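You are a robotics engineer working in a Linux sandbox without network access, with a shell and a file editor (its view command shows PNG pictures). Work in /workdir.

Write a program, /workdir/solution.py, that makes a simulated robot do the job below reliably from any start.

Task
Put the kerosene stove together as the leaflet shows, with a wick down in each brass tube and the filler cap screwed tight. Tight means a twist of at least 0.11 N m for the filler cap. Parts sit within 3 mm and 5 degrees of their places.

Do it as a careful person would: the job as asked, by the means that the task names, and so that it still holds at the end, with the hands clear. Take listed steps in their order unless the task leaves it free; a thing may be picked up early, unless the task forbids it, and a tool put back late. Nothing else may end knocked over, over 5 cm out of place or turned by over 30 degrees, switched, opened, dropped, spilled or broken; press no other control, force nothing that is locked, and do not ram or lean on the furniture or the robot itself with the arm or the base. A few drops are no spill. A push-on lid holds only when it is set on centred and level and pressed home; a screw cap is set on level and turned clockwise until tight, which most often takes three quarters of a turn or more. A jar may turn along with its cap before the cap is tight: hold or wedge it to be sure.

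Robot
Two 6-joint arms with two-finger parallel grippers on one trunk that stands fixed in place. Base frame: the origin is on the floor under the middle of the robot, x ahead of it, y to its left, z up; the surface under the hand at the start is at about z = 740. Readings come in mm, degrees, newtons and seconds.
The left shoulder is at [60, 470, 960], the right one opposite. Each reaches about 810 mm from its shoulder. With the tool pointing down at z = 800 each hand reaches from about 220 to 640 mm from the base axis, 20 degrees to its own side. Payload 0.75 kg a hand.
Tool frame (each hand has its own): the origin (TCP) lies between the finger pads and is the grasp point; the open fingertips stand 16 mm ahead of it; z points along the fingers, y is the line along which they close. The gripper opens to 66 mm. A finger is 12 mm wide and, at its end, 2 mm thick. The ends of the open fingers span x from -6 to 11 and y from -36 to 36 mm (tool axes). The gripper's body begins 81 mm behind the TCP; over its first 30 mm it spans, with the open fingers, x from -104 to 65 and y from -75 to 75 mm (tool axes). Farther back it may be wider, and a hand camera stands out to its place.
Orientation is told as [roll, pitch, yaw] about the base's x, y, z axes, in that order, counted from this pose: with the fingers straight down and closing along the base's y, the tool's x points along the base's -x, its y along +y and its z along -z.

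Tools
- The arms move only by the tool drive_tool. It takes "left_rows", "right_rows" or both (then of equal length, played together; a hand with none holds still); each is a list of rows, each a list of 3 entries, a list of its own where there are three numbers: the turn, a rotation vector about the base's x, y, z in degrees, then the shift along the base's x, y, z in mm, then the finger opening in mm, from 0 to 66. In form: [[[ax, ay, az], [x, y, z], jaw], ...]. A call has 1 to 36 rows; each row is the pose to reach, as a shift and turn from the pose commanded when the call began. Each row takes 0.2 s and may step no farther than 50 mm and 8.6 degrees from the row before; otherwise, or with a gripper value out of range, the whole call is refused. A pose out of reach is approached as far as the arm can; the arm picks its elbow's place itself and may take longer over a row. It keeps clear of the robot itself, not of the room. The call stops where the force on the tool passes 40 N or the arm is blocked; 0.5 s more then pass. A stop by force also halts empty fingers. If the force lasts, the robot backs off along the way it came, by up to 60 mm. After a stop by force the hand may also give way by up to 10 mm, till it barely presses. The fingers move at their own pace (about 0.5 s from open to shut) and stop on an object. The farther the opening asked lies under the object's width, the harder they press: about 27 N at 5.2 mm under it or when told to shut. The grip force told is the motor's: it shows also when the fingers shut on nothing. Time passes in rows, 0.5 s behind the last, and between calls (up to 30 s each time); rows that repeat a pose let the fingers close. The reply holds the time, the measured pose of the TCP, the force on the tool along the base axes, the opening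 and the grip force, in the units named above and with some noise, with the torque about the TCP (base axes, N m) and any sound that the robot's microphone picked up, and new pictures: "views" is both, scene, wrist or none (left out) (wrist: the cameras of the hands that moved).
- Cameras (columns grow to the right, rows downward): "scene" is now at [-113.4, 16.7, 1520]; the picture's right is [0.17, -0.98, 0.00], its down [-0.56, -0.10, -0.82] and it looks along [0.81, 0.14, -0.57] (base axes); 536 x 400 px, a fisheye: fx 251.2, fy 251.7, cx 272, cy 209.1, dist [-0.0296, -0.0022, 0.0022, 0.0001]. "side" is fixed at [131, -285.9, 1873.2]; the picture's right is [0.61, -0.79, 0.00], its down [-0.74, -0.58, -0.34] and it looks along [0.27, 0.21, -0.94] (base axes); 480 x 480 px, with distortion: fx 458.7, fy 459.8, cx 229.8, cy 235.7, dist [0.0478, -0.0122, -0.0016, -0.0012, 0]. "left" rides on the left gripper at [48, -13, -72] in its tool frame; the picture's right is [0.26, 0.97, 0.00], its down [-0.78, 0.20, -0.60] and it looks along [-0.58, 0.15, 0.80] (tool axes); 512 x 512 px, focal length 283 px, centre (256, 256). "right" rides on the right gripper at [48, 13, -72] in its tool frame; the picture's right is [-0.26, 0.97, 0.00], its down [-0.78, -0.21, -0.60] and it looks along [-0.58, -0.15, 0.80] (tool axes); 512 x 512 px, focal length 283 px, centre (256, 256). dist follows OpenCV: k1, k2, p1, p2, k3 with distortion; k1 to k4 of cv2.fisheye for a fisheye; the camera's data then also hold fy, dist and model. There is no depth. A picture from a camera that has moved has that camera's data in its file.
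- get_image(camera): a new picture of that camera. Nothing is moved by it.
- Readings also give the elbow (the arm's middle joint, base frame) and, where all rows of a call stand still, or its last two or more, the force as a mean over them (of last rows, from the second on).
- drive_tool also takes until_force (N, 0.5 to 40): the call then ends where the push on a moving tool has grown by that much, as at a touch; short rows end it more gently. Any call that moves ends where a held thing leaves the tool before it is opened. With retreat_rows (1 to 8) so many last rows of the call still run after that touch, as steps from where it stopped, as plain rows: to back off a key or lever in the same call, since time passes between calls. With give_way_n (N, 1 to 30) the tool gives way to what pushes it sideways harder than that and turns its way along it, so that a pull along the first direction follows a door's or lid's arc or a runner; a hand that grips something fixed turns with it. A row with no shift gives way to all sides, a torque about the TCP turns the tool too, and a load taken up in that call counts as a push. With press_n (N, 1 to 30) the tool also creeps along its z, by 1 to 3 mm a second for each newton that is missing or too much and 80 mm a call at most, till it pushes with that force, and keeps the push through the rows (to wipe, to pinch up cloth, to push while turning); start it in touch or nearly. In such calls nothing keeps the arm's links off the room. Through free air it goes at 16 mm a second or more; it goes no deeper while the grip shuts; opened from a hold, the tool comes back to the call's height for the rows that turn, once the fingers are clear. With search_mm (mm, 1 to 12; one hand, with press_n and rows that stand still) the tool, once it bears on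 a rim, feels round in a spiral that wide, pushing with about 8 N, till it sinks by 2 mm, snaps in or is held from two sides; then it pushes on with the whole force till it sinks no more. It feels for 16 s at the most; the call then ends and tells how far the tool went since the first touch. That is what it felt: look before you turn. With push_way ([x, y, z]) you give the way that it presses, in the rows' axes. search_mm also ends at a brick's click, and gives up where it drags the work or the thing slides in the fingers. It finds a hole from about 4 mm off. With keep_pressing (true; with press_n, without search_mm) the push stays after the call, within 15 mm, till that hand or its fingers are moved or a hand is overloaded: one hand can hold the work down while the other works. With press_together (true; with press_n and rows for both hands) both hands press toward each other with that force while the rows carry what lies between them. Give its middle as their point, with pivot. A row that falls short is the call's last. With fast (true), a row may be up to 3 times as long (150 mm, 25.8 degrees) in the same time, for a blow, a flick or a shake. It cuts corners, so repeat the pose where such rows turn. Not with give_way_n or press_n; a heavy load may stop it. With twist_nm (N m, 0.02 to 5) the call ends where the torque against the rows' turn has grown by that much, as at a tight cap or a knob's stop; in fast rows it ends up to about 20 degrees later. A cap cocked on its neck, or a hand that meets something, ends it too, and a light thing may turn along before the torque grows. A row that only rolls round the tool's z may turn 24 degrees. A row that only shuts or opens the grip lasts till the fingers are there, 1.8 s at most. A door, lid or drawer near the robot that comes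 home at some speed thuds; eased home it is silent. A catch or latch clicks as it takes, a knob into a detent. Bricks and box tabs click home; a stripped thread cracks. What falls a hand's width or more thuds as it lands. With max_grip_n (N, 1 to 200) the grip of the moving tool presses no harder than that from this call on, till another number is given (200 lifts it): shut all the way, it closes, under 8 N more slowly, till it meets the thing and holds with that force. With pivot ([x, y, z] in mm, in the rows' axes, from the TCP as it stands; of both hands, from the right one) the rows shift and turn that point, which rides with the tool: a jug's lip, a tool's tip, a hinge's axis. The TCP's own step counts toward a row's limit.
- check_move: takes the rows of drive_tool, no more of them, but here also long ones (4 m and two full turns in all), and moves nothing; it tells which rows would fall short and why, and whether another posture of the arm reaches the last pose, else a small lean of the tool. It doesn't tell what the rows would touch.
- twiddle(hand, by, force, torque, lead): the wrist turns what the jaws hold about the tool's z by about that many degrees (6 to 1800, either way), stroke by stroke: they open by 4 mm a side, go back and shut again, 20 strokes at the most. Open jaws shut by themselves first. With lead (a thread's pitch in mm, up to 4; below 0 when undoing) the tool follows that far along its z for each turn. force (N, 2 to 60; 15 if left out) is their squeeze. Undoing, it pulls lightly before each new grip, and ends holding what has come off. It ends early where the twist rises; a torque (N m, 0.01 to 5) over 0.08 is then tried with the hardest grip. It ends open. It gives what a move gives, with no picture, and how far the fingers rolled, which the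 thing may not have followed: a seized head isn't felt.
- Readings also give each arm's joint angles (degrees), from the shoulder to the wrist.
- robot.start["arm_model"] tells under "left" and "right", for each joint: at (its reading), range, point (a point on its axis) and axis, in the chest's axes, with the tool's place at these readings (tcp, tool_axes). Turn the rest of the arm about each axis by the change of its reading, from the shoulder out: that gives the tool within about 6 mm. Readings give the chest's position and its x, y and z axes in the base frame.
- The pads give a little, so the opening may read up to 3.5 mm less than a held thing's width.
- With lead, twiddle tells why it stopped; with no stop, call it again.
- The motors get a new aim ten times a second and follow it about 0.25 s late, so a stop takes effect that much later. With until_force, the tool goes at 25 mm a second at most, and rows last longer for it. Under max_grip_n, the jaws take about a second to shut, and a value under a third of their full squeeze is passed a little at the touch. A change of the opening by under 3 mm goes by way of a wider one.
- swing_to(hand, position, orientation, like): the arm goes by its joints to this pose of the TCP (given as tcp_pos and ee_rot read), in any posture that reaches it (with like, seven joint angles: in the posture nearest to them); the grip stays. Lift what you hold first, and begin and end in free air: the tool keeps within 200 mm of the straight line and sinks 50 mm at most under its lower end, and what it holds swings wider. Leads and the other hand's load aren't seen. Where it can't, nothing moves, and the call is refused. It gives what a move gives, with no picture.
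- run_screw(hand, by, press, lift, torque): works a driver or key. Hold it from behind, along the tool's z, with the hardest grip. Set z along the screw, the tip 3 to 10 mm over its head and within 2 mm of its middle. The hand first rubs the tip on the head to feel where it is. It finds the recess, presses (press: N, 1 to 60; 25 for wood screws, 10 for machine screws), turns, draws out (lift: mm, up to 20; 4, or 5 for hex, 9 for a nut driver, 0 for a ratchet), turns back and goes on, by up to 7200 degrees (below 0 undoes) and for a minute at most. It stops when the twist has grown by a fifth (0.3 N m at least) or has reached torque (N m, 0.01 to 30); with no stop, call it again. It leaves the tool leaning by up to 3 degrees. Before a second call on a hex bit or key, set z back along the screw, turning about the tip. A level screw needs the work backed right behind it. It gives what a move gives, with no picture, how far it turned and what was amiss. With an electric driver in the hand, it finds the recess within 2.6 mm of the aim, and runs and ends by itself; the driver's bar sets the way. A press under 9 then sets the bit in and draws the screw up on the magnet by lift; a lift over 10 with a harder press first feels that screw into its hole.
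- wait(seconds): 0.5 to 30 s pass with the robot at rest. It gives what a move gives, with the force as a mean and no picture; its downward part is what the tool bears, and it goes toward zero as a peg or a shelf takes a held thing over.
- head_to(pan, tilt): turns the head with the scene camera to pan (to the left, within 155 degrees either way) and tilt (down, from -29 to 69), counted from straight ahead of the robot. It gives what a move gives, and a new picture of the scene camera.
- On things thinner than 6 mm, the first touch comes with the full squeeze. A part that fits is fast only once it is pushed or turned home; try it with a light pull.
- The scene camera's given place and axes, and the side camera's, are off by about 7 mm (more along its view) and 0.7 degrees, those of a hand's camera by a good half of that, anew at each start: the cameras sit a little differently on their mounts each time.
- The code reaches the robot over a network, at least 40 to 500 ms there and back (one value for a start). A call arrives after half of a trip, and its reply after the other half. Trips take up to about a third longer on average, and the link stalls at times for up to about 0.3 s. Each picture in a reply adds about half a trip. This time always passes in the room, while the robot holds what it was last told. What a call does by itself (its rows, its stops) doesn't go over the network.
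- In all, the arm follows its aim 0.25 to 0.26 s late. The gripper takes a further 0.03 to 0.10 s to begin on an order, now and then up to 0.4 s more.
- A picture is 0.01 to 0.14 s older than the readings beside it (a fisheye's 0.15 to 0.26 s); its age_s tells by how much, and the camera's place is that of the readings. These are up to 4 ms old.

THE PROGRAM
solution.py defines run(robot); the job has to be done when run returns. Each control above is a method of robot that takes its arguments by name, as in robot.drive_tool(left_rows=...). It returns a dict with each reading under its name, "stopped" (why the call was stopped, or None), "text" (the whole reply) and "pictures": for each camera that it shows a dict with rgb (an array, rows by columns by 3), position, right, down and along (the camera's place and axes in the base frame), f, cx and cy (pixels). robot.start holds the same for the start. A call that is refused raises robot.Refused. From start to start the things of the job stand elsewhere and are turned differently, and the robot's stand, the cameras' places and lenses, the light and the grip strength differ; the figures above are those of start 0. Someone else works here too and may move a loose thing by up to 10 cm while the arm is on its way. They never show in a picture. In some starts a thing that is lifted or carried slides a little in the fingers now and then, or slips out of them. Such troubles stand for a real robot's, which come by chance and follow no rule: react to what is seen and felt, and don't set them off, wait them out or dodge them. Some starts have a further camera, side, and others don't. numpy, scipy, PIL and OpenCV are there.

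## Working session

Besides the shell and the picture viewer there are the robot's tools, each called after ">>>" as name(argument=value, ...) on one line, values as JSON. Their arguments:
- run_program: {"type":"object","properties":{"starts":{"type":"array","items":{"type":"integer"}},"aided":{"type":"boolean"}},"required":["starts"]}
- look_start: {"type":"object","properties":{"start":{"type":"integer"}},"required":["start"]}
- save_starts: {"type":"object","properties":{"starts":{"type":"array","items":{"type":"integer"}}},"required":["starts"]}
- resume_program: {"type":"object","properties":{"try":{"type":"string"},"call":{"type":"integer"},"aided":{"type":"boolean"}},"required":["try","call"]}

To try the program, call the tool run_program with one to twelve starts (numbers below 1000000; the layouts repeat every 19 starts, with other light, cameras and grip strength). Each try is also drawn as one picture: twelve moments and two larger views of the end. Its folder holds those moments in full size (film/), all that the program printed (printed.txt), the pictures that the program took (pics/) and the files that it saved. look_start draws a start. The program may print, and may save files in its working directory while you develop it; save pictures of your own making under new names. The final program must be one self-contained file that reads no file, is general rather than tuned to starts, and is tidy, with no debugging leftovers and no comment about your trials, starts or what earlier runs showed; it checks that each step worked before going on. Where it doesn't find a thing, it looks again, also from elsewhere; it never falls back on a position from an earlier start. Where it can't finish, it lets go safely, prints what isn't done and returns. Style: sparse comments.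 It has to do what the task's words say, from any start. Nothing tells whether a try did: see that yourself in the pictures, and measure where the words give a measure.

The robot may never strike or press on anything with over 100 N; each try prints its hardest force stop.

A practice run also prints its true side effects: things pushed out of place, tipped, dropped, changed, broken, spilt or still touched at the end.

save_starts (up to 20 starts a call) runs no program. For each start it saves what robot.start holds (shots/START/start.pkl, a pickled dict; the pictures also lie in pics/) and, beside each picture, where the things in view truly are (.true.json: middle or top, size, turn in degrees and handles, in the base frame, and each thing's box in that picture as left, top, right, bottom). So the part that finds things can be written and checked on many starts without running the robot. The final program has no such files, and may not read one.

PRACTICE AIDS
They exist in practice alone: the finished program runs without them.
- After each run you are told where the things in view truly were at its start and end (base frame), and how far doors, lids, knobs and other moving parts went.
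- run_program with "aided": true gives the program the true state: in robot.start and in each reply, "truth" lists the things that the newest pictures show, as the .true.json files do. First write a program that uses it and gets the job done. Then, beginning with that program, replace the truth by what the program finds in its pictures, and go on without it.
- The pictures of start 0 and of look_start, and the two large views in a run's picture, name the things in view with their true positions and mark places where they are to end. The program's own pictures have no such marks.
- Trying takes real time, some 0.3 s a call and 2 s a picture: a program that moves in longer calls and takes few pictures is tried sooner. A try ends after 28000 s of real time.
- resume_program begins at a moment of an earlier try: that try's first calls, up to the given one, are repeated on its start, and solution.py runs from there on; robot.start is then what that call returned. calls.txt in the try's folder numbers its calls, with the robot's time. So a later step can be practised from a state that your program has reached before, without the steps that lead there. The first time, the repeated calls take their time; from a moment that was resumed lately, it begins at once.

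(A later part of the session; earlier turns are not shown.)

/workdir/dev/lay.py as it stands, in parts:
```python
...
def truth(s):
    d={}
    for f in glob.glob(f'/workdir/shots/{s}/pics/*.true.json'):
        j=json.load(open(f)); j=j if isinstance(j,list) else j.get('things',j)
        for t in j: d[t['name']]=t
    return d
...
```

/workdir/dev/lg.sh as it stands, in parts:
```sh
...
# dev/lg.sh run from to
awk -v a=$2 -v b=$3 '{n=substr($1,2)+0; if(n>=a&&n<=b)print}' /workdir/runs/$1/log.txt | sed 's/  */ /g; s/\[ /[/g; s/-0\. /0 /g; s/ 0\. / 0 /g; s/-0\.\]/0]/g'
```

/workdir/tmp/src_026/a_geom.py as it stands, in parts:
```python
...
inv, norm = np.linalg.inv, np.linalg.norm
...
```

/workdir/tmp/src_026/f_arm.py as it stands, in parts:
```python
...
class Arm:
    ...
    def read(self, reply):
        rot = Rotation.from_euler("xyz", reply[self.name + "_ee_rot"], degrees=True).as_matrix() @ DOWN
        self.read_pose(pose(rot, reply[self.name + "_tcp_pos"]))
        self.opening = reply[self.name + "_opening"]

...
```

View /workdir/runs/026_start111/film.png

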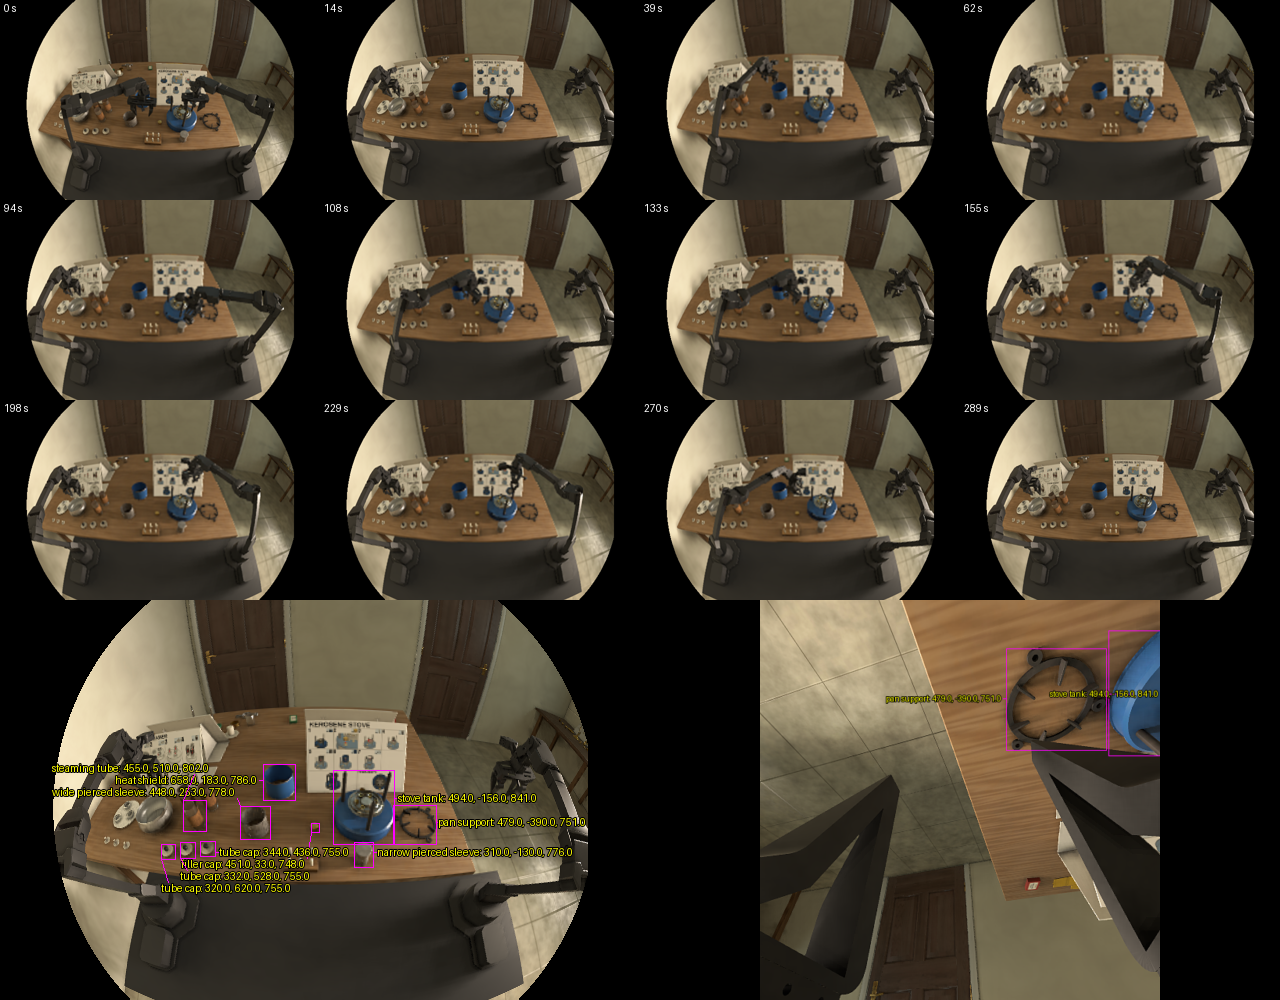

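```bash
cd /workdir && head -30 runs/026_start111/log.txt | cut -c1-160; cat dev/vv.py; ls runs/026_start111 | head -50; cat src/b_edges.py src/c_shapes.py
```

```text
[0] SURVEY
[5] FIND tank .
[7]   see tank ok 0.71/2 n526 [ -2.5   2.    0.  -20.3 -22.8  -4.7]
[7]   = recognize True [ 491.1 -127.1  740. ] y-1 
[7] FIND heat shield .
[10]   see heat shield ok 0.77/4 n181 [ -0.2  -3.1  -1.9  -6.4 -17.3   8.6]
[10]   = recognize True [660.3 194.3 740. ] y-2 
[10] FIND wick block .
[12]   see wick block ok 0.68/1 n223 [ 0.2 -0.1  0.   1.4 -7.2 -1.4]
[12]   = recognize True [304.6  73.6 740. ] y-87 
[12] FIND pan support .
[15]   see pan support ok 0.56/0 n216 [ 0.   0.1  0.   0.2 -2.3  0.1]
[15]   = recognize True [ 486.3 -379.6  740. ] y136 
[15] FIND wide sleeve .
[18]   see wide sleeve ok 0.68/2 n156 [  0.2   0.3  -0.2 -12.6  -1.8  -2.4]
[18]   = recognize True [452.1 259.9 740. ] y-0 
[18] FIND narrow sleeve .
[21]   see narrow sleeve ok 0.72/0 n78 [-0.1 -0.  -0.   3.3  4.7 -0.1]
[21]   = recognize True [ 323.1 -126.9  740. ] y-0 
[21] FIND filler cap .
[24]   see filler cap NO 0.41/0 n54 [-0.   0.  -0.1 -6.5 -0.3  0.1]
[24]   = recognize False [465.5  39.6 740. ] y-0 
[30]   see filler cap NO 0.40/0 n54 [ 0.   0.  -0.1 -6.8  2.4 -0. ]
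[30]   = recognize False [466.7  36.9 740. ] y-0 
[32]   see filler cap NO 0.06/4 n54 [ 0.1  0.   0.8 -6.4 29.8  0.1]
[32]   = recognize False [604.  561.6 740. ] y1 
[35]   see filler cap NO 0.08/5 n54 [ 0.  -0.   0.8 -1.4 34.3  0. ]
[35]   = recognize False [ 512.8 -293.3  740. ] y1 
[40]   see filler cap NO 0.40/0 n54 [ 0.   0.  -0.1 -8.9  0.7 -0. ]
[40]   = recognize False [465.8  36.3 740. ] y-0 
# python3 dev/vv.py run cols n n n ...  (overlay pictures; 'r12' = raw picture of call 12)
import sys,cv2,numpy as np,glob
run=sys.argv[1]; cols=int(sys.argv[2]); ims=[]
for n in sys.argv[3:]:
    crop=None
    if ':' in n: n,c=n.split(':'); crop=[int(x) for x in c.split(',')]
    im=cv2.imread(f'/workdir/runs/{run}/v{int(n):04d}.jpg')
    if crop: x,y,w=crop; im=im[y:y+w,x:x+w]
    s=min(1500//cols,640); ims.append(cv2.resize(im,(s,s),interpolation=cv2.INTER_AREA if im.shape[0]>s else cv2.INTER_CUBIC))
while len(ims)%cols: ims.append(0*ims[0])
cv2.imwrite('/workdir/tmp/m.png',np.vstack([np.hstack(ims[r:r+cols]) for r in range(0,len(ims),cols)]))
calls.txt
film
film.png
log.txt
pics
printed.txt
snaps.pkl
solution.py
v0007.jpg
v0010.jpg
v0012.jpg
v0015.jpg
v0018.jpg
v0021.jpg
v0024.jpg
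v0030.jpg
v0032.jpg
v0035.jpg
v0040.jpg
v0043.jpg
v0045.jpg
v0049.jpg
v0051.jpg
v0055.jpg
v0057.jpg
v0059.jpg
v0061.jpg
v0064.jpg
v0066.jpg
v0068.jpg
v0070.jpg
# ---------------------------------------------------------------- edge models

# How the inside of an edge differs from its outside, as weights on log red, green and blue.
ANY, COOL, DARK, PALE, BRASS = range(5)
CONTRAST = np.array([(0, 0, 0), (-1, 0, 1), (-0.6, -0.2, 0.2), (-0.1, 0.3, 0.7), (-0.7, 1.7, -1)], np.float32)
UNSIGNED = np.array([(0.3, 0.4, 0.2), (0.6, 0, -0.6), (-0.3, 0.6, -0.3)], np.float32)


def edges(points, tangents, kind, radius=0.0, facing=(0, 0, 0)):
    """Rows of place, tangent, facing, radius and kind. Seen from outside, the inside is on the left."""
    rows = np.zeros((len(points), 11))
    rows[:, :3], rows[:, 3:6], rows[:, 6:9], rows[:, 9], rows[:, 10] = points, tangents, facing, radius, kind
    return rows


def ring(centre, r, z, count, kind=ANY, side=0, bead=0.0, hole=False):
    """A level circle; side 1 keeps the near part and -1 the far part."""
    out = np.array([polar(1, a) for a in (np.arange(count) + 0.5) * 360 / count])
    tangents = np.cross((0, 0, -1 if hole else 1), out)
    return edges(out * r + (centre[0], centre[1], z), tangents, kind, bead, side * out)


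def wall(centre, r, low, high, count, kind=ANY):
    """Both outlines of an upright cylinder."""
    points = np.linspace((centre[0], centre[1], low), (centre[0], centre[1], high), count)
    return np.vstack([edges(points, (0, 0, way), kind, r) for way in (1, -1)])


def line(start, end, count, kind=ANY, facing=(0, 0, 0)):
    start, end = np.array(start, float), np.array(end, float)
    steps = (np.arange(count)[:, None] + 0.5) / count
    return edges(start + steps * (end - start), unit(end - start), kind, 0, facing)


def solid(centre, r, low, high, bore=0.0):
    return centre[0], centre[1], r, low, high, bore


def hidden(points, eye, solids):
    """Which points lie behind one of the upright cylinders."""
    if not len(solids):
        return np.zeros(len(points), bool)
    x, y, r, low, high, bore = np.array(solids, float).T
    ray = eye - points
    dx, dy = points[:, :1] - x, points[:, 1:2] - y
    a = ray[:, :1] ** 2 + ray[:, 1:2] ** 2 + 1e-9
    b = dx * ray[:, :1] + dy * ray[:, 1:2]
    ends = (np.array([low + 0.4, high - 0.4])[:, None] - points[:, 2:]) / (ray[:, 2:] + 1e-9)
    enter, leave = np.maximum(ends.min(0), 0.005), np.minimum(ends.max(0), 1)
    nearest = np.clip(-b / a, enter, leave)
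    closest, *farthest = (dx * dx + dy * dy + t * (2 * b + t * a) for t in (nearest, enter, leave))
    inner = np.minimum(bore + 0.4, r - 0.4)
    return ((enter < leave) & (closest < (r - 0.4) ** 2) & (np.maximum(*farthest) > inner ** 2)).any(1)


def move_solids(frame, solids):
    """Upright cylinders around the moved ones."""
    result, sine = [], norm(frame[:2, 2]) * (lean(frame) > 5)
    for x, y, r, low, high, bore in solids:
        foot, top = apply(frame, [(x, y, low), (x, y, high)])
        result.append(solid((foot + top) / 2, math.hypot(r, sine * (high - low) / 2), min(foot[2], top[2]) - sine * r,
                            max(foot[2], top[2]) + sine * r, 0 if sine else bore))
    return result


class Shape:
    """Edges, the solids that hide edges, and the body that the hands keep clear of."""

    def __init__(self, rows, solids=(), body=None):
        self.rows, self.solids, self.body = np.vstack(rows), list(solids), list(body or solids)
        self.height = self.rows[:, 2].max()

    def rests(self):
        """How a round thing can lie on the table: upright, on its side and on its head."""
        side = shift(z=self.body[0][2]) @ pose(turn(1, 90)) @ shift(z=-self.height / 2)
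        return np.eye(4), side, shift(z=self.height) @ pose(turn(1, 180))

    def carrying(self, frame, other):
        rows = other.rows.copy()
        rows[:, :9] = (rows[:, :9].reshape(-1, 3) @ frame[:3, :3].T).reshape(-1, 9)
        rows[:, :3] += frame[:3, 3]
        rows[np.isin(rows[:, 10], (COOL, DARK)), 10] = ANY
        gloom = [solid(MIDDLE, bore - 2, low, 0.6 * high) for _, _, _, low, high, bore in other.solids if bore > 20 < high]
        return Shape([self.rows, rows], self.solids + move_solids(frame, other.solids + gloom))

    def outline(self, eye):
        """The rows with round parts moved out to their outline, and which of them face the eye."""
        rows = self.rows.copy()
        rows[(rows[:, 5] == 0) & (rows[:, 2] > eye[2]), 3:9] *= -1  # level edges seen from below
        points, tangents, radius = rows[:, :3], rows[:, 3:6], rows[:, 9:10]
        sight = eye - points
        across = sight - tangents * (sight * tangents).sum(1, keepdims=True)
        sine = radius / (norm(across, axis=1, keepdims=True) + 1e-9)
        across = unit(across)
        points += radius * (sine * across + np.sqrt(np.maximum(1 - sine ** 2, 0)) * np.cross(tangents, across))
        shown = ((sight * rows[:, 6:9]).sum(1) >= 0) & (sine[:, 0] < 0.9)
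        return rows, shown & ~hidden(points, eye, self.solids)


# ---------------------------------------------------------------- pictures

class Picture:
    def __init__(self, data):
        left, _, right = np.linalg.svd(np.array([data["right"], data["down"], data["along"]], float).T)
        self.camera = pose(left @ right, data["position"])
        self.focal = np.array([data["f"], data.get("fy", data["f"])], np.float32)
        self.centre = np.array([data["cx"], data["cy"]], np.float32) - 0.5
        self.fisheye = np.array(data["dist"], np.float32) if "fish" in str(data.get("model")) else None
        self.log = np.log(np.asarray(data["rgb"], np.float32)[..., :3] + 10)
        self.free = np.pad(np.ones(np.subtract(self.log.shape[:2], 8), np.uint8), 4)
        self.slopes, self.claimed = {}, np.zeros((*self.free.shape, 2), np.float32)

    def project(self, points):
        flat, depth = points[..., :2], points[..., 2:]
        if self.fisheye is None:
            return np.where(depth > 5, flat / np.maximum(depth, 5), 99) * self.focal + self.centre
        off_axis = np.hypot(flat[..., :1], flat[..., 1:]) + 1e-6
        angle = np.arctan2(off_axis, depth)
        bend = 1 + sum(k * angle ** (2 * i + 2) for i, k in enumerate(self.fisheye))
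        return flat / off_axis * angle * bend * self.focal + self.centre

    def trace(self, frame, rows):
        """Pixels of edge points, and the unit normals toward their inside."""
        pixels = self.project(apply(frame, rows[:, :3]))
        along = unit(self.project(apply(frame, rows[:, :3] + 0.1 * rows[:, 3:6])) - pixels)
        return pixels, np.c_[along[:, 1], -along[:, 0]]

    @staticmethod
    def sample(image, pixels):
        pixels = np.clip(pixels, -9, 9999).astype(np.float32)
        return cv2.remap(image, pixels, None, cv2.INTER_LINEAR)

    def open_at(self, pixels):
        return self.sample(self.free, pixels[None])[0] > 0

    def strength(self, pixels, normals, kinds, blur, signed):
        """How well the picture shows each edge, for several sets of pixels at once."""
        if blur not in self.slopes:
            smooth = cv2.GaussianBlur(self.log, (0, 0), blur)
            self.slopes[blur] = [cv2.Sobel(smooth, -1, x, 1 - x, scale=math.hypot(blur, 1) / 8) for x in (1, 0)]
        dx, dy = (self.sample(slope, pixels) for slope in self.slopes[blur])
        nx, ny = normals.T.astype(np.float32)[..., None]
        across, along = dx * nx + dy * ny, dx * ny - dy * nx
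        plain, stray = (np.sqrt(cv2.transform(cv2.transform(g, UNSIGNED) ** 2, np.ones((1, 3))))
                        .reshape(pixels.shape[:2]) for g in (across, along))
        if signed:
            coloured = np.einsum("mnc,nc->mn", across, CONTRAST[kinds])
            plain = np.where(kinds == ANY, plain, np.maximum(coloured, 0.15 * plain))
        return plain - 0.5 * stray


def saturate(strength):
    strength = np.maximum(strength, 0) ** 2
    return strength / (strength + 0.05 ** 2)


class Fit:
    """One guess at the pose of a shape in a camera's frame, drawn onto the picture's edges."""

    def __init__(self, picture, shape, frame, spread, signed, screens=()):
        self.picture, self.shape, self.signed, self.screens = picture, shape, signed, screens
        self.prior, self.frame, self.spread = frame, frame, spread
        self.score, self.count, self.support = 0.0, 0, 0.0
        self.information, self.pull = np.zeros((6, 6)), np.zeros(6)

    def visible(self):
        rows, shown = self.shape.outline(inv(self.frame)[:3, 3])
        points = apply(self.frame, rows[:, :3])
        shown &= self.picture.open_at(self.picture.project(points))
        for back, solids in self.screens:
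            shown &= ~hidden(apply(back, points), back[:3, 3], solids)
        return rows[shown]

    def flow(self, rows):
        """Pixel motion of each point for each of the six small moves of the shape."""
        here = self.picture.project(apply(self.frame, rows[:, :3]))
        return np.stack([self.picture.project(apply(self.frame @ to_pose(move), rows[:, :3])) - here
                         for move in 0.01 * np.eye(6)], -1) / 0.01

    def freedom(self, rows):
        """The moves of one sigma that shift the edges independently, and by how many pixels they do."""
        values, vectors = np.linalg.eigh(self.spread)
        root = vectors * np.sqrt(np.maximum(values, 0))
        motion = np.einsum("nij,ni->nj", self.flow(rows), self.picture.trace(self.frame, rows)[1]) @ root
        _, sizes, ways = np.linalg.svd(motion / math.sqrt(len(rows) / 2), full_matrices=False)
        return ways @ root.T, sizes

    def scan(self, step, reach=2.7, keep=4, budget=6000, points=160):
        """Scores a grid of poses within the spread; returns (score, pose) of the best peaks."""
        rows = self.visible()
        if len(rows) < 8:
            return []
        rows = rows[np.linspace(0, len(rows) - 1, min(len(rows), points)).astype(int)]
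        normals = self.picture.trace(self.frame, rows)[1]
        ways, sizes = self.freedom(rows)
        while np.prod(2 * np.round(reach * sizes / step) + 1) > budget:
            step *= 1.1
        ticks = [np.arange(-n, n + 1) * step / (s + 1e-9) for s, n in zip(sizes, np.round(reach * sizes / step))]
        grid = np.stack(np.meshgrid(*ticks), -1).reshape(-1, 6)
        moves = grid @ ways
        rots = (self.frame[:3, :3] @ Rotation.from_rotvec(moves[:, :3], degrees=True).as_matrix()).astype(np.float32)
        places = apply(self.frame, moves[:, 3:]).astype(np.float32)
        points = rows[:, :3].astype(np.float32) @ rots.transpose(0, 2, 1) + places[:, None]
        pixels = self.picture.project(points)
        found = self.picture.strength(pixels, normals, rows[:, 10].astype(int), max(1, round(step / 2)), self.signed)
        free = self.picture.sample(self.picture.free, pixels)
        scores = (saturate(found) * free).sum(1) / np.maximum(free.sum(1), 0.7 * len(rows))
        peaks = []
        while len(peaks) < keep and scores.max() > 0:
            best = scores.argmax()
            peaks.append((scores[best], self.frame @ to_pose(moves[best])))
            scores[norm((grid - grid[best]) * sizes, axis=1) < 2.5 * step] = 0
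        return peaks

    def refine(self, ranges=(5, 3, 3, 2, 2)):
        """Draws the edges in, allowing for a common offset, as contrast makes things look fatter or thinner."""
        stiffness = np.pad(inv(self.spread + 1e-6 * np.eye(6)), (0, 1)) + np.diag([0] * 6 + [2.0])
        for span in ranges:
            rows = self.visible()
            if len(rows) < 8:
                self.score, self.count, self.support = 0.0, 0, 0.0
                return self
            pixels, normals = self.picture.trace(self.frame, rows)
            offsets = np.arange(-span, span + 0.1, 0.5)
            spots = pixels + offsets[:, None, None] * normals
            found = self.picture.strength(spots, normals, rows[:, 10].astype(int), 0.7 if span < 5 else 1, self.signed)
            worth = saturate(found) * (1 - (self.picture.sample(self.picture.claimed, spots) * normals).sum(2) ** 2)
            worth[1:-1] *= (found[1:-1] >= found[:-2]) & (found[1:-1] > found[2:])
            best, each = (worth * np.exp(-(offsets[:, None] / span) ** 2))[1:-1].argmax(0) + 1, np.arange(len(rows))
            before, top, after = (found[best + i, each] for i in (-1, 0, 1))
            miss = offsets[best] + 0.25 * np.clip((before - after) / (before - 2 * top + after - 1e-9), -1, 1)
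            trust = worth[best, each]
            slope = np.c_[np.einsum("nij,ni->nj", self.flow(rows), normals), np.ones(len(rows))]
            away, move = np.r_[to_vector(inv(self.prior) @ self.frame), 0], np.zeros(7)
            for _ in range(3):
                weight = trust / (1 + ((miss - slope @ move) / (0.35 * span)) ** 2) ** 2
                information, pull = slope.T @ (slope * weight[:, None]), slope.T @ (weight * miss)
                move = np.linalg.solve(information + stiffness, pull - stiffness @ away)
            share = information[:6, 6] / (information + stiffness)[6, 6]
            self.information = information[:6, :6] - np.outer(share, information[6, :6])
            self.pull = pull[:6] - share * pull[6] - self.information @ move[:6]
            self.frame = self.frame @ to_pose(move[:6])
            self.support = float((trust * np.exp(-((miss - slope @ move) / 1.2) ** 2)).sum())
            self.count, self.score = len(rows), self.support / len(rows)
        return self

    def claim(self):
        """Marks these edges in the picture, so that nothing else is fitted to them."""
        rows = self.visible()
        ends = [self.picture.project(apply(self.frame, rows[:, :3] + way * rows[:, 3:6])) for way in (-4.5, 4.5)]
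        for start, end, normal in zip(*np.round(ends).astype(int), self.picture.trace(self.frame, rows)[1]):
            cv2.line(self.picture.claimed, start.tolist(), end.tolist(), normal.tolist(), 2)

    def turned(self, angle):
        other = copy.copy(self)
        other.prior = other.frame = self.frame @ spin(angle)
        other.spread = play(0.3, 0.3, 3, 1, 1, 1)
        return other

    def merit(self):
        """Edges that are found speak for a fit, and those that are missing against it."""
        return self.support - 0.35 * self.count

    def surprise(self):
        away = to_vector(inv(self.prior) @ self.frame)
        return float(away @ np.linalg.solve(self.spread + 1e-6 * np.eye(6), away))


def best_fit(guess, reach=2.7):
    rows = guess.visible()
    blur = guess.freedom(rows)[1][2] if len(rows) >= 8 else 0
    wide = [span for span in (20, 16, 12, 8) if span < 8 * blur]
    fits = []
    for i, (_, peak) in enumerate(guess.scan(2.5, reach, 4 + len(wide))):
        for ranges in [wide] + [[]] * (len(wide) > 0 and i < 3):
            fits.append(copy.copy(guess))
            fits[-1].frame = peak
            fits[-1].refine(ranges + [5, 3])
    return max(fits, key=lambda fit: fit.score - 0.004 * fit.surprise(), default=guess).refine((3, 2, 2))


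# ---------------------------------------------------------------- the stove's parts

MIDDLE = (0, 0)
NECK = polar(91.2, 0)
POST_ANGLES = (60, 180, 300)
POSTS = [polar(91.2, a) for a in POST_ANGLES]
TUBES = [polar(33.7, 30 + 60 * i) for i in range(6)]
HOLES = [np.array([x, y, 0.0]) for x in (-36, 0, 36) for y in (-20, 20)]


def tank_shape():
    rows = [ring(MIDDLE, 113, 50.4, 60, COOL, -1), ring(MIDDLE, 113, 50.4, 40, ANY, 1), ring(MIDDLE, 106.9, 56.3, 50),
            ring(MIDDLE, 112.2, 0, 70, COOL, 1), ring(MIDDLE, 66.4, 93.1, 50, ANY, -1),
            ring(MIDDLE, 66.4, 90, 50, ANY, 1), ring(MIDDLE, 56.3, 101.9, 40), ring(MIDDLE, 59.7, 99.9, 30, ANY, 1),
            ring(MIDDLE, 41.5, 101.9, 30), ring(MIDDLE, 44.8, 99.9, 24, ANY, 1), ring(MIDDLE, 19.9, 103, 24),
            ring(NECK, 7.7, 72.2, 14, BRASS, hole=True), ring(NECK, 10.9, 71.1, 20, BRASS, -1),
            wall(NECK, 10.9, 59, 69, 4, BRASS), ring(NECK, 10.9, 56.3, 16, BRASS, 1)]
    deck = [solid(MIDDLE, 106.9, 0, 56.3), solid(NECK, 10.9, 56, 71.1)]
    solids = [solid(MIDDLE, 110, 0, 50.4), solid(MIDDLE, 66.4, 90, 93.1), solid(MIDDLE, 56.3, 93, 101.9, 56.3),
              solid(MIDDLE, 41.5, 93, 101.9, 41.5), solid(MIDDLE, 19.9, 93, 103)]
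    for tube in TUBES:
        rows += [ring(tube, 7.45, 103.8, 10), ring(tube, 5.2, 102.8, 8)]
        solids.append(solid(tube, 7.45, 56, 103.8, 5.2))
    for post in POSTS:
        rows += [wall(post, 7.24, 62, 186, 14, DARK), wall(post, 3.8, 193, 199, 3, DARK), ring(post, 7.24, 190, 8)]
        solids += [solid(post, 7.24, 56, 190), solid(post, 3.8, 190, 201)]
    return Shape(rows, deck + solids, solids)


def cap_shape():
    return Shape([ring(MIDDLE, 13.1, 14.5, 44, BRASS, -1, 1.5), wall(MIDDLE, 14.6, 2, 13, 5, BRASS),
                  ring(MIDDLE, 14.6, 0.2, 44, BRASS, 1), ring(MIDDLE, 11, 0.3, 24, DARK)], [solid(MIDDLE, 14.4, 0, 15)])


def wick_shape():
    return Shape([wall(MIDDLE, 4.8, 3, 53, 14, PALE), ring(MIDDLE, 2.85, 54, 10, PALE, -1, 2),
                  ring(MIDDLE, 2.85, 2, 10, PALE, 1, 2)], [solid(MIDDLE, 4.7, 1.5, 54.5)])


def block_shape():
    rows, corners = [ring(hole, 6, 26, 10, DARK) for hole in HOLES], [(54, -37), (54, 37), (-54, 37), (-54, -37)]
    for start, end in zip(corners, corners[1:] + corners[:1]):
        out = (end[1] - start[1], start[0] - end[0], 0)
        rows += [line((*start, 26), (*end, 26), 9), line((*start, 0), (*end, 0), 5, ANY, out)]
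    return Shape(rows, [solid(hole, 16, 0, 26.3) for hole in HOLES], [solid((x, 0), 46, 0, 26) for x in (-27, 27)])


def narrow_shape():
    return Shape([ring(MIDDLE, 27.7, 72.9, 48, COOL, -1), ring(MIDDLE, 27.7, 71.8, 40, ANY, 1),
                  wall(MIDDLE, 23.7, 4, 68, 14, COOL), ring(MIDDLE, 23.8, 0.4, 40, COOL, 1)],
                 [solid(MIDDLE, 23.7, 0, 71.2), solid(MIDDLE, 27.7, 71.2, 72.9)])


def wide_shape():
    return Shape([ring(MIDDLE, 48.15, 76, 72, ANY, -1), ring(MIDDLE, 46.2, 76, 72, ANY, 1),
                  wall(MIDDLE, 47.6, 6, 70, 16, COOL), ring(MIDDLE, 48.3, 0.7, 72, COOL, 1),
                  ring(MIDDLE, 46.2, 0.7, 48, COOL, -1, hole=True)], [solid(MIDDLE, 46.5, 0, 75, 46.5)])


def shield_shape():
    return Shape([ring(MIDDLE, 62.7, 92, 72, ANY, -1), ring(MIDDLE, 61, 92, 72, ANY, 1),
                  ring(MIDDLE, 61, 88.2, 48, COOL, -1), ring(MIDDLE, 62.7, 88.2, 48, COOL, 1, hole=True),
                  wall(MIDDLE, 62, 6, 86, 16, COOL), ring(MIDDLE, 62.3, 4.4, 72, COOL, 1),
                  ring(MIDDLE, 61, 4.4, 48, COOL, -1, hole=True)], [solid(MIDDLE, 61.2, 0, 91, 61.2)])


def support_shape():
    rows = [ring(MIDDLE, 78.6, 4.7, 60, DARK, -1), ring(MIDDLE, 78.6, 0, 60, DARK, 1),
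            ring(MIDDLE, 67.5, 4.7, 60, DARK, 1, hole=True), ring(MIDDLE, 67.5, 0, 60, DARK, -1, hole=True)]
    eyes = [solid(post, 11.3, 0, 8) for post in POSTS]
    for post in POSTS:
        rows += [ring(post, 11.3, 8.1, 18, DARK, -1), ring(post, 11.3, 0, 18, DARK, 1), ring(post, 4.55, 8.1, 8)]
    for angle in range(30, 360, 60):
        a, b, c, d = apply(spin(angle), [(42, -1.7, 22), (76.8, -1.7, 22), (76.8, 1.7, 22), (42, 1.7, 22)])
        rows += [line(a, b, 5, DARK, polar(1, angle + 90)), line(c, d, 5, DARK, polar(1, angle - 90))]
    return Shape(rows, eyes + [solid(MIDDLE, 78.6, 0, 4.7, 67.5)], eyes + [solid(MIDDLE, 79, 0, 22)])
```

```bash
cd /workdir && python3 dev/vv.py 026_start111 3 24 30 49 && python3 -c "
import cv2; print(cv2.imread('runs/026_start111/v0024.jpg').shape)"; ls runs/026_start111/pics | head -30; cat dev/trace.py; cat dev/lib.py
```

```text
(768, 768, 3)
000_left.json
000_left.png
000_right.json
000_right.png
000_scene.json
000_scene.png
000_side.json
000_side.png
006_scene.json
006_scene.png
009_right.json
009_right.png
014_left.json
014_left.png
017_left.json
017_left.png
021_right.json
021_right.png
025_left.json
025_left.png
030_right.json
030_right.png
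035_left.json
035_left.png
039_right.json
039_right.png
044_left.json
044_left.png
046_left.json
046_left.png
import time, traceback
np.set_printoptions(precision=1,suppress=True,linewidth=170)
NAMES={'stove tank':'tank','wick block':'block','filler cap':'cap','narrow pierced sleeve':'narrow','wide pierced sleeve':'wide','heat shield':'shield','pan support':'support'}
T0=time.time()
class Spy:
    def __init__(s,r): s.r=r; s.start=r.start; s.Refused=r.Refused; s.n=0; s.truth=r.start.get('truth'); s.last=r.start; s.seen={}
    def __getattr__(s,k):
        def f(**a):
            if time.time()-T0>3900: raise TimeoutError('practice limit')
            s.n+=1; o=getattr(s.r,k)(**a); s.last=o if 'left_force' in o else s.last
            if o.get('truth') and o.get('pictures'):
                s.truth=o['truth']
                for t in s.truth:
                    if t['name']=='stove wick':
                        if t['tilt']>20 and norm(np.subtract(t['centre'],s.seen.get('w',0)))>3: s.seen['w']=t['centre']; LOG('  TRUTH wick',t['centre'],t['yaw'],t['tilt'])
                    elif t['name'] in NAMES:
                        c=np.array(t['centre']); old=s.seen.get(t['name'],(c,t['yaw'])); s.seen[t['name']]=(c,t['yaw'])
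                        held=any(a.held is getattr(JOB[0],NAMES[t['name']]) for a in JOB[0].arms)
                        if norm(c-old[0])>12 and not held: LOG('  TRUTH moved',t['name'],old[0],c,old[1],t['yaw'],t['tilt'])
            if k!='get_image':
                if o.get('stopped'): LOG('  stopped:',o['stopped'][:150])
                for l in o['text'].split('\n'):
                    if any(w in l.lower() for w in('sound','reach','short','click','thud','crack','heard')): LOG('  text:',l[:200])
            return o
        return f
_log=open('log.txt','w'); SPY=[None]; JOB=[None]
def LOG(*a): print('[%d]'%SPY[0].n,*a,file=_log,flush=True)
def TRUTH(th):
    c=[t for t in SPY[0].truth or [] if t['name']=='stove wick' and th.name=='wick' or getattr(JOB[0],NAMES.get(t['name'],'x'),0) is th]
    if not c: return ''
    t=min(c,key=lambda t:norm(np.subtract(t['centre'],th.place)[:2])); return 'true %s y%s t%s z%s'%(t['centre'],t['yaw'],t['tilt'],t['foot_top_z'])
_match=World.accept; QUIET=[0]
def match(self,v,thing,f,*a,**k):
    r=_match(self,v,thing,f,*a,**k)
    if QUIET[0]: return r
    LOG('  see %s %s %.2f/%.0f n%d'%(thing.name,'ok' if r else 'NO',f.score,f.surprise(),f.count),to_vector(inv(f.prior)@f.frame))
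    _overlay(v,f,(0,255,0) if r else(0,0,255))
    return r
World.accept=match
def RD(a,k): return np.array(SPY[0].last[a.name+'_'+k])
def ST(a): return 'op %.1f grip %.0f F%s T%s'%(a.opening,RD(a,'grip_force'),RD(a,'force'),(100*RD(a,'torque')).round())
def _d(x):
    if isinstance(x,(Thing,Arm)): return x.name
    if isinstance(x,Choice): return '<%.2f %s t%.0f a%d>'%(x.cost,x.arm.name,180-lean(x.grip),x.angle) if x.arm else '<none>'
    if isinstance(x,np.ndarray): return str(x[:3,3] if x.shape==(4,4) else x) if x.size<17 else '..'
    if isinstance(x,(list,tuple)): return '['+' '.join(_d(y) for y in x)+']' if len(x)<4 else '[..]'
    return '%.1f'%x if isinstance(x,float) else str(x) if isinstance(x,(int,bool,str,type(None))) else '.'
def _wrap(cls,name,after=None,before=True):
    g=getattr(cls,name)
    def f(self,*a,**k):
        if before: LOG(name.upper(),*[_d(x) for x in a])
        try: r=g(self,*a,**k)
        except Trouble as e:
            if not hasattr(e,'told'): e.told=1; LOG('TROUBLE in',name,e)
            raise
        if after: LOG('  =',name,after(self,r,*a))
        return r
    setattr(cls,name,f)
for _n in('take','set_in','set_aside','tow','screw','recover','find','calibrate','survey','set_right','withdraw'): _wrap(Job,_n)
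_wrap(Job,'make_out',lambda W,r,th,p:'%s at %s -> %s lean %.0f axis %s %s'%(r,p,th.middle(th.pose()),lean(th.pose()),th.pose()[:3,2],TRUTH(th)),False)
_wrap(Job,'weigh',lambda W,r,th,tr:' '.join('%.2f/n%d'%(f.score,f.count) for f in r),False)
_wrap(Job,'recognize',lambda W,r,v,th,f:'%s %s y%.0f %s'%(r,th.place,bearing(th.pose()[:3,0]),TRUTH(th)),False)
_wrap(Job,'calibrate_mount',lambda W,r,v:'%s %s'%(r,W.belief.x[v[0].arm.mount]),False)
_wrap(Job,'gauge',lambda W,r,a,*_:'op %.1f F%s pad %s tilt %.1f lean %.1f %s %s'%(a.opening,RD(a,'force'),apply(inv(a.held.local()),PAD),180-lean(inv(a.held.local())),lean(a.held.pose()),a.held.place,TRUTH(a.held)),False)
_wrap(Job,'watch',lambda W,r,a,g:'%s t%.0f y%.0f'%(W.other(a).tool()[:3,3]-g[:3,3],180-lean(W.other(a).tool()),bearing(-W.other(a).tool()[:3,0])-bearing(-g[:3,0])),False)
_wrap(Job,'check_seat',lambda W,r,th,*_:TRUTH(th),False)
def _overlay(v,f,col):
    if getattr(v,'im',None) is None: v.im=(255*(np.clip(np.exp(v.picture.log)-10,0,255)[:,:,::-1]/255)**.75).astype(np.uint8); v.im=cv2.resize(v.im,None,fx=1.5,fy=1.5,interpolation=cv2.INTER_CUBIC)
    rows=f.visible()
    if len(rows):
        for u in f.picture.trace(f.frame,rows)[0]: cv2.circle(v.im,tuple(int(x) for x in((u+.5)*1.5-.5)*16),12,col,-1,cv2.LINE_AA,4)
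    cv2.putText(v.im,str(v.n),(5,20),0,.7,(0,255,255),2); cv2.imwrite('v%04d.jpg'%v.n,v.im,[1,80])
_weigh=Job.weigh
def weigh(W,th,trials):
    QUIET[0]=1
    try: fits=_weigh(W,th,trials)
    finally: QUIET[0]=0
    for f in fits:
        for v in trials[0][2]:
            if v.picture is f.picture: _overlay(v,f,(255,255,0))
    return fits
Job.weigh=weigh
_vi=View.__init__
def vinit(v,*a,**k): _vi(v,*a,**k); v.n=SPY[0].n
View.__init__=vinit
_sj=Arm.set_jaw
def set_jaw(a,o,**k): _sj(a,o,**k); LOG('  jaw',o,ST(a))
Arm.set_jaw=set_jaw
def run(robot):
    robot=SPY[0]=Spy(robot); W=JOB[0]=Job(robot); t=time.process_time()
    try: W.work()
    except Exception: LOG(traceback.format_exc()); print(traceback.format_exc()[-600:])
    LOG('END cpu %.0f turned %.0f'%(time.process_time()-t,W.turned),robot.last.get('clock'))
import pickle
_snaps=open('snaps.pkl','wb'); _view=World.view
def view(W,arm):
    v=_view(W,arm); o=W.arms+W.things
    pickle.dump(dict(n=SPY[0].n,arm=arm.name,x=W.belief.x.copy(),cov=W.belief.cov.astype(np.float64),truth=SPY[0].truth,arms=[(a.q,a.opening,o.index(a.held) if a.held else None) for a in W.arms],
        seated=[(o.index(t),m) for t,m in W.seated.items()],corner=W.corner,extra=[(t.handled,t.heading) for t in W.things],bands=[(a.band,a.band_cov,a.aim,a.jaw,a.shoulder) for a in W.arms],bounds=(W.bounds,W.edge,W.turned,W.tight),
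        things=[(o.index(t.carrier) if t.carrier else None,t.offset,t.known) for t in W.things]),_snaps); _snaps.flush(); return v
World.view=view
import sys,os,glob,json,pickle,time
os.environ.setdefault('OMP_NUM_THREADS','1'); os.environ.setdefault('OPENBLAS_NUM_THREADS','1')
for _f in sorted(glob.glob('/workdir/src/[a-z]_*.py')): exec(compile(open(_f).read(),_f,'exec'))
np.set_printoptions(precision=2,suppress=True,linewidth=170)
def loadraw(path):
    d=json.load(open(path[:-4]+'.json')); d['rgb']=cv2.imread(path)[:,:,::-1].copy(); return d
def canvas(pic,s=2,g=.75):
    im=np.clip(np.exp(pic.log)-10,0,255)[:,:,::-1]
    return cv2.resize((255*(im/255)**g).astype(np.uint8),None,fx=s,fy=s,interpolation=cv2.INTER_CUBIC)
def drawfit(im,f,s=2,col=(0,0,255),r=14):
    rows=f.visible()
    if not len(rows): return im
    u,n=f.picture.trace(f.frame,rows)
    for a,b,k in zip(u,n,rows[:,10]):
        p=tuple(int(x) for x in ((a+.5)*s-.5)*16); cv2.circle(im,p,r,col,-1,cv2.LINE_AA,4)
    return im
def grid(ims,cols,out='/workdir/tmp/m.png'):
    H=max(i.shape[0] for i in ims);W=max(i.shape[1] for i in ims)
    ims=[cv2.copyMakeBorder(i,0,H-i.shape[0],0,W-i.shape[1],0) for i in ims]
    while len(ims)%cols: ims.append(np.zeros_like(ims[0]))
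    cv2.imwrite(out,np.vstack([np.hstack(ims[r:r+cols]) for r in range(0,len(ims),cols)]))
NAMES={'stove tank':'tank','wick block':'block','filler cap':'cap','narrow pierced sleeve':'narrow','wide pierced sleeve':'wide','heat shield':'shield','pan support':'support'}
def truepose(t):
    k=NAMES[t['name']]; c=np.array(t['centre'],float); T=shift(c[0],c[1],740)
    if k=='tank': return T@spin(t['yaw']-90)
    if k=='support': return T@spin(t['yaw']-90)@shift(12.5*SUPS,0,0)
    return T@spin(t['yaw'])
SUPS=1
class FakeRobot:
    def __init__(s,n): s.start=pickle.load(open(f'/workdir/shots/{n%38}/start.pkl','rb'))
import re
def picfiles(run):
    run='/workdir/runs/'+run
    pics=sorted(f for f in glob.glob(run+'/pics/*.png') if not f.split('/')[-1].startswith('000'))
    num=[int(l.split()[0]) for l in open(run+'/calls.txt') if 'get_image' in l or 'head_to' in l]
    return dict(zip(num,pics))
def snaps(run):
    out={}
    with open('/workdir/runs/'+run+'/snaps.pkl','rb') as f:
        while True:
            try: d=pickle.load(f); out[d['n']]=d
            except Exception: return out
def restore(run,d,W=None):
    W=W or Job(FakeRobot(int(run.split('start')[1])%19)); o=W.arms+W.things
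    k=len(d['x']); W.belief.x[:k]=d['x']; W.belief.cov[:k,:k]=d['cov']
    for a,(q,op,h) in zip(W.arms,d['arms']): a.q,a.opening,a.held=q,op,None if h is None else o[h]
    for t,(c,off,kn) in zip(W.things,d['things']): t.carrier,t.offset,t.known=None if c is None else o[c],off,kn
    W.robot.get_image=lambda camera:dict(pictures={camera:loadraw(picfiles(run)[d['n']])})
    return W,W.view(W.arms[d['arm']=='left'])
```

View /workdir/tmp/m.png

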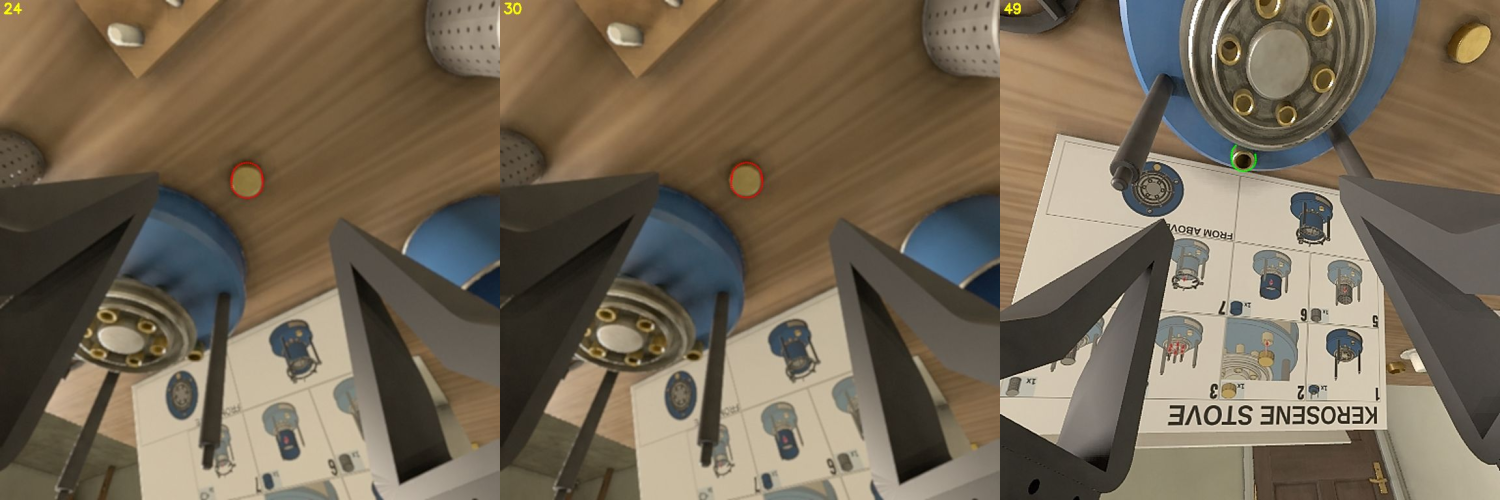

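```bash
cd /workdir && cat > tmp/recs.py <<'E'
import glob,re,sys,collections,numpy as np
sys.path.insert(0,'/workdir/dev'); import lay
N={'tank':'stove tank'}
out=collections.defaultdict(list)
for f in sorted(glob.glob('/workdir/runs/0[12]*/log.txt')):
    run=f.split('/')[3]
    if int(run[:3])<17: continue
    n=int(run.split('start')[1])%19; tr=lay.truth(n); L=open(f).read().split('\n')
    for a,b in zip(L,L[1:]):
        if '= recognize' in b and ' see ' in a:
            m=re.search(r'see (.*?) (ok|NO) ([\d.]+)/(\d+) n(\d+)',a); p=np.array(re.search(r'\[([-\d. ]+)\] y',b).group(1).split(),float)
            name=m.group(1); key={'tank':'stove tank','narrow sleeve':'narrow pierced sleeve','wide sleeve':'wide pierced sleeve'}.get(name,name)
            if key not in tr: continue
            d=np.linalg.norm(p[:2]-tr[key]['centre'][:2])
            out[name].append((float(m.group(3)),d<45,run,a.split(']')[0][1:],round(d)))
for k,v in out.items():
    print(k,len(v)); t=sorted(x for x in v if x[1]); f=sorted((x for x in v if not x[1]),reverse=True)
    print('  true',[x[0] for x in t[:14]],'med',t[len(t)//2][0]); print('  far',[(x[0],x[2][:3]+x[2][9:],x[3],x[4]) for x in f[:12]])
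E
python3 tmp/recs.py; grep -h "see filler cap" runs/026*/log.txt | awk '{print $6}' | cut -d/ -f1 | sort -n | uniq -c | tr '\n' ' '
```

```text
tank 232
  true [0.21, 0.22, 0.22, 0.23, 0.23, 0.23, 0.24, 0.25, 0.25, 0.53, 0.53, 0.53, 0.53, 0.53] med 0.64
  far [(0.75, '026108', '350', 82), (0.75, '01923', '125', 69), (0.73, '02454', '115', 50), (0.71, '0213', '35', 87), (0.68, '0221', '122', 54), (0.68, '01918', '705', 71), (0.68, '01817', '108', 80), (0.67, '02555', '35', 82), (0.67, '02538', '33', 85), (0.67, '02336', '107', 84), (0.67, '0222', '130', 58), (0.67, '01926', '210', 56)]
heat shield 82
  true [0.65, 0.65, 0.65, 0.66, 0.66, 0.66, 0.67, 0.67, 0.68, 0.68, 0.69, 0.7, 0.7, 0.7] med 0.75
  far [(0.77, '02326', '507', 82), (0.72, '01814', '455', 92)]
wick block 82
  true [0.66, 0.67, 0.68, 0.68, 0.68, 0.68, 0.69, 0.69, 0.7, 0.7, 0.7, 0.71, 0.71, 0.71] med 0.77
  far []
pan support 86
  true [0.42, 0.42, 0.44, 0.45, 0.46, 0.46, 0.46, 0.46, 0.47, 0.47, 0.48, 0.48, 0.49, 0.49] med 0.55
  far [(0.62, '02546', '571', 80), (0.06, '02456', '19', 140)]
wide sleeve 116
  true [0.55, 0.57, 0.58, 0.59, 0.6, 0.6, 0.6, 0.61, 0.61, 0.61, 0.62, 0.62, 0.62, 0.63] med 0.68
  far [(0.75, '01921', '499', 519), (0.69, '026109', '443', 61), (0.24, '02332', '521', 107), (0.23, '02332', '557', 556), (0.22, '02332', '642', 542), (0.22, '02332', '627', 556), (0.22, '02332', '616', 245), (0.22, '02332', '560', 381), (0.21, '02332', '647', 236), (0.21, '02332', '532', 249), (0.2, '02332', '573', 554), (0.2, '02332', '545', 602)]
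narrow sleeve 92
  true [0.6, 0.61, 0.63, 0.64, 0.65, 0.65, 0.65, 0.66, 0.66, 0.66, 0.67, 0.67, 0.68, 0.68] med 0.71
  far [(0.72, '02312', '468', 60), (0.62, '026105', '425', 52), (0.14, '02554', '20', 532)]
filler cap 183
  true [0.39, 0.4, 0.4, 0.4, 0.4, 0.41, 0.41, 0.41, 0.41, 0.42, 0.42, 0.43, 0.43, 0.43] med 0.5
  far [(0.54, '026106', '50', 92), (0.52, '026111', '49', 253), (0.52, '02226', '50', 79), (0.5, '01926', '50', 70), (0.25, '0221', '209', 324), (0.24, '0222', '222', 595), (0.24, '0221', '172', 378), (0.22, '0222', '202', 550), (0.22, '0221', '236', 378), (0.22, '0221', '194', 423), (0.22, '0221', '139', 273), (0.21, '02548', '34', 190)]
      1 0.00       1 0.01       1 0.06       2 0.08       1 0.12       1 0.15       1 0.16       1 0.19       1 0.26       2 0.30       1 0.36       3 0.37       3 0.39       2 0.40       3 0.41       2 0.42       3 0.43       4 0.45       4 0.46       7 0.47       2 0.48       6 0.49       4 0.50       4 0.52       3 0.53       5 0.54       1 0.56       2 0.57       3 0.59       3 0.60       3 0.61       3 0.64       1 0.65       1 0.68       1 0.71       1 0.73       2 0.75       4 0.77       2 0.79       2 0.84       3 0.85       2 0.86       2 0.87       1 0.93 
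```

```bash
cd /workdir && for s in 100 101 102 105 106 108 109; do echo "== $s"; grep -n -B3 -A1 "TROUBLE" runs/026_start$s/log.txt | sed 's/  */ /g' | cut -c1-170; done
```

```text
== 100
321-[456] see wide sleeve ok 0.50/0 n102 [-0. 0. -0. 0. 0.2 -0.1]
322-[457] jaw 0 op 1.8 grip 32 F[ 0.6 -0.2 2.6] T[ 7. 10. 2.]
323-[458] stopped: stopped in row 8 (left hand): the held thing left the tool; the commanded pose is now the measured one
324:[458] TROUBLE in take the left arm was stopped: stopped in row 8 (left hand): the held thing left the tool; the commanded pose is now the measured one
325-[458] RECOVER
== 101
68-[78] see wick block ok 0.64/3 n176 [ 0.1 -0.1 -0.1 0.9 1.2 -1.5]
69-[78] see filler cap NO 0.08/2 n54 [ 0. 0. 0. 0.7 0.1 -0. ]
70-[78] see filler cap NO 0.37/1 n53 [-0. -0. 0. 3.8 0.4 -0.7]
71:[78] TROUBLE in take the filler cap is not where it was
72-[78] RECOVER
== 102
349-[488] see wide sleeve ok 0.61/1 n52 [ 0. -0. -0. 0.3 0.1 0.1]
350-[489] jaw 0 op 1.8 grip 27 F[-2. 1. 2.1] T[-2. 3. 3.]
351-[490] stopped: stopped in row 7 (left hand): the held thing left the tool; the commanded pose is now the measured one
352:[490] TROUBLE in take the left arm was stopped: stopped in row 7 (left hand): the held thing left the tool; the commanded pose is now the measured one
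353-[490] RECOVER
--
359-[500] see wide sleeve ok 0.90/0 n20 [-0.1 0. -0. -0.1 -0.6 -0.1]
360-[502] see wide sleeve NO 0.07/0 n75 [-0. 0. 0. 0.1 0. 0. ]
361-[502] see wide sleeve NO 0.05/1 n74 [-0. -0.1 0. 5.6 -2.8 0.9]
362:[502] TROUBLE in take the wide sleeve is not where it was
363-[502] RECOVER
== 105
289-[418] see narrow sleeve ok 0.90/1 n23 [ 0. 0. -0. 0.7 0.9 -0. ]
290-[420] see narrow sleeve NO 0.03/0 n75 [-0. 0. -0. -0.1 -0.3 -0. ]
291-[420] see narrow sleeve NO 0.08/2 n72 [-0.1 0.1 -0. -5.8 -4.6 -0.8]
292:[420] TROUBLE in take the narrow sleeve is not where it was
293-[420] RECOVER
== 106
49-[43] see filler cap ok 0.50/6 n53 [-0.4 -0. -0.1 0.5 -3.5 0.2]
50-[45] see filler cap NO 0.00/0 n54 [-0. -0. 0. 0. -0. 0.]
51-[45] see filler cap NO 0.01/0 n53 [-0. -0. 0. 1.8 0.3 0.1]
52:[45] TROUBLE in take the filler cap is not where it was
53-[45] RECOVER
--
369-[532] jaw 0 op 35.4 grip 33 F[1. 0. 0.7] T[-23. 18. 5.]
370-[533] SET_ASIDE right [310. -75. 740.]
371-[534] stopped: stopped in row 11 (right hand): the held thing left the tool; the commanded pose is now the measured one
372:[534] TROUBLE in set_aside the right arm was stopped: stopped in row 11 (right hand): the held thing left the tool; the commanded pose is now the measured one
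373-[534] RECOVER
== 108
314-[482] see tank ok 0.64/1 n140 [-0. -0. 0.1 -0.1 0.1 -0.1]
315-[482] = weigh 0.55/n54 0.59/n60
316-[482] = gauge op 54.5 F[1.5 2.9 6.3] pad [ 0.3 1.2 69.5] tilt 36.8 lean 0.7 [500.4 25.6 841.6] 
317:[482] TROUBLE in set_in the narrow sleeve does not go down into its place
318-[482] RECOVER
== 109
327-[436] see wide sleeve ok 0.79/0 n41 [-0. -0. -0. 0.3 -0.1 -0.3]
328-[438] see wide sleeve NO 0.06/0 n88 [ 0. -0. 0. -0. 0. 0.]
329-[438] see wide sleeve NO 0.09/1 n80 [-0.1 0.1 0. -4.5 2.2 -0.1]
330:[438] TROUBLE in take the wide sleeve is not where it was
331-[438] RECOVER
```

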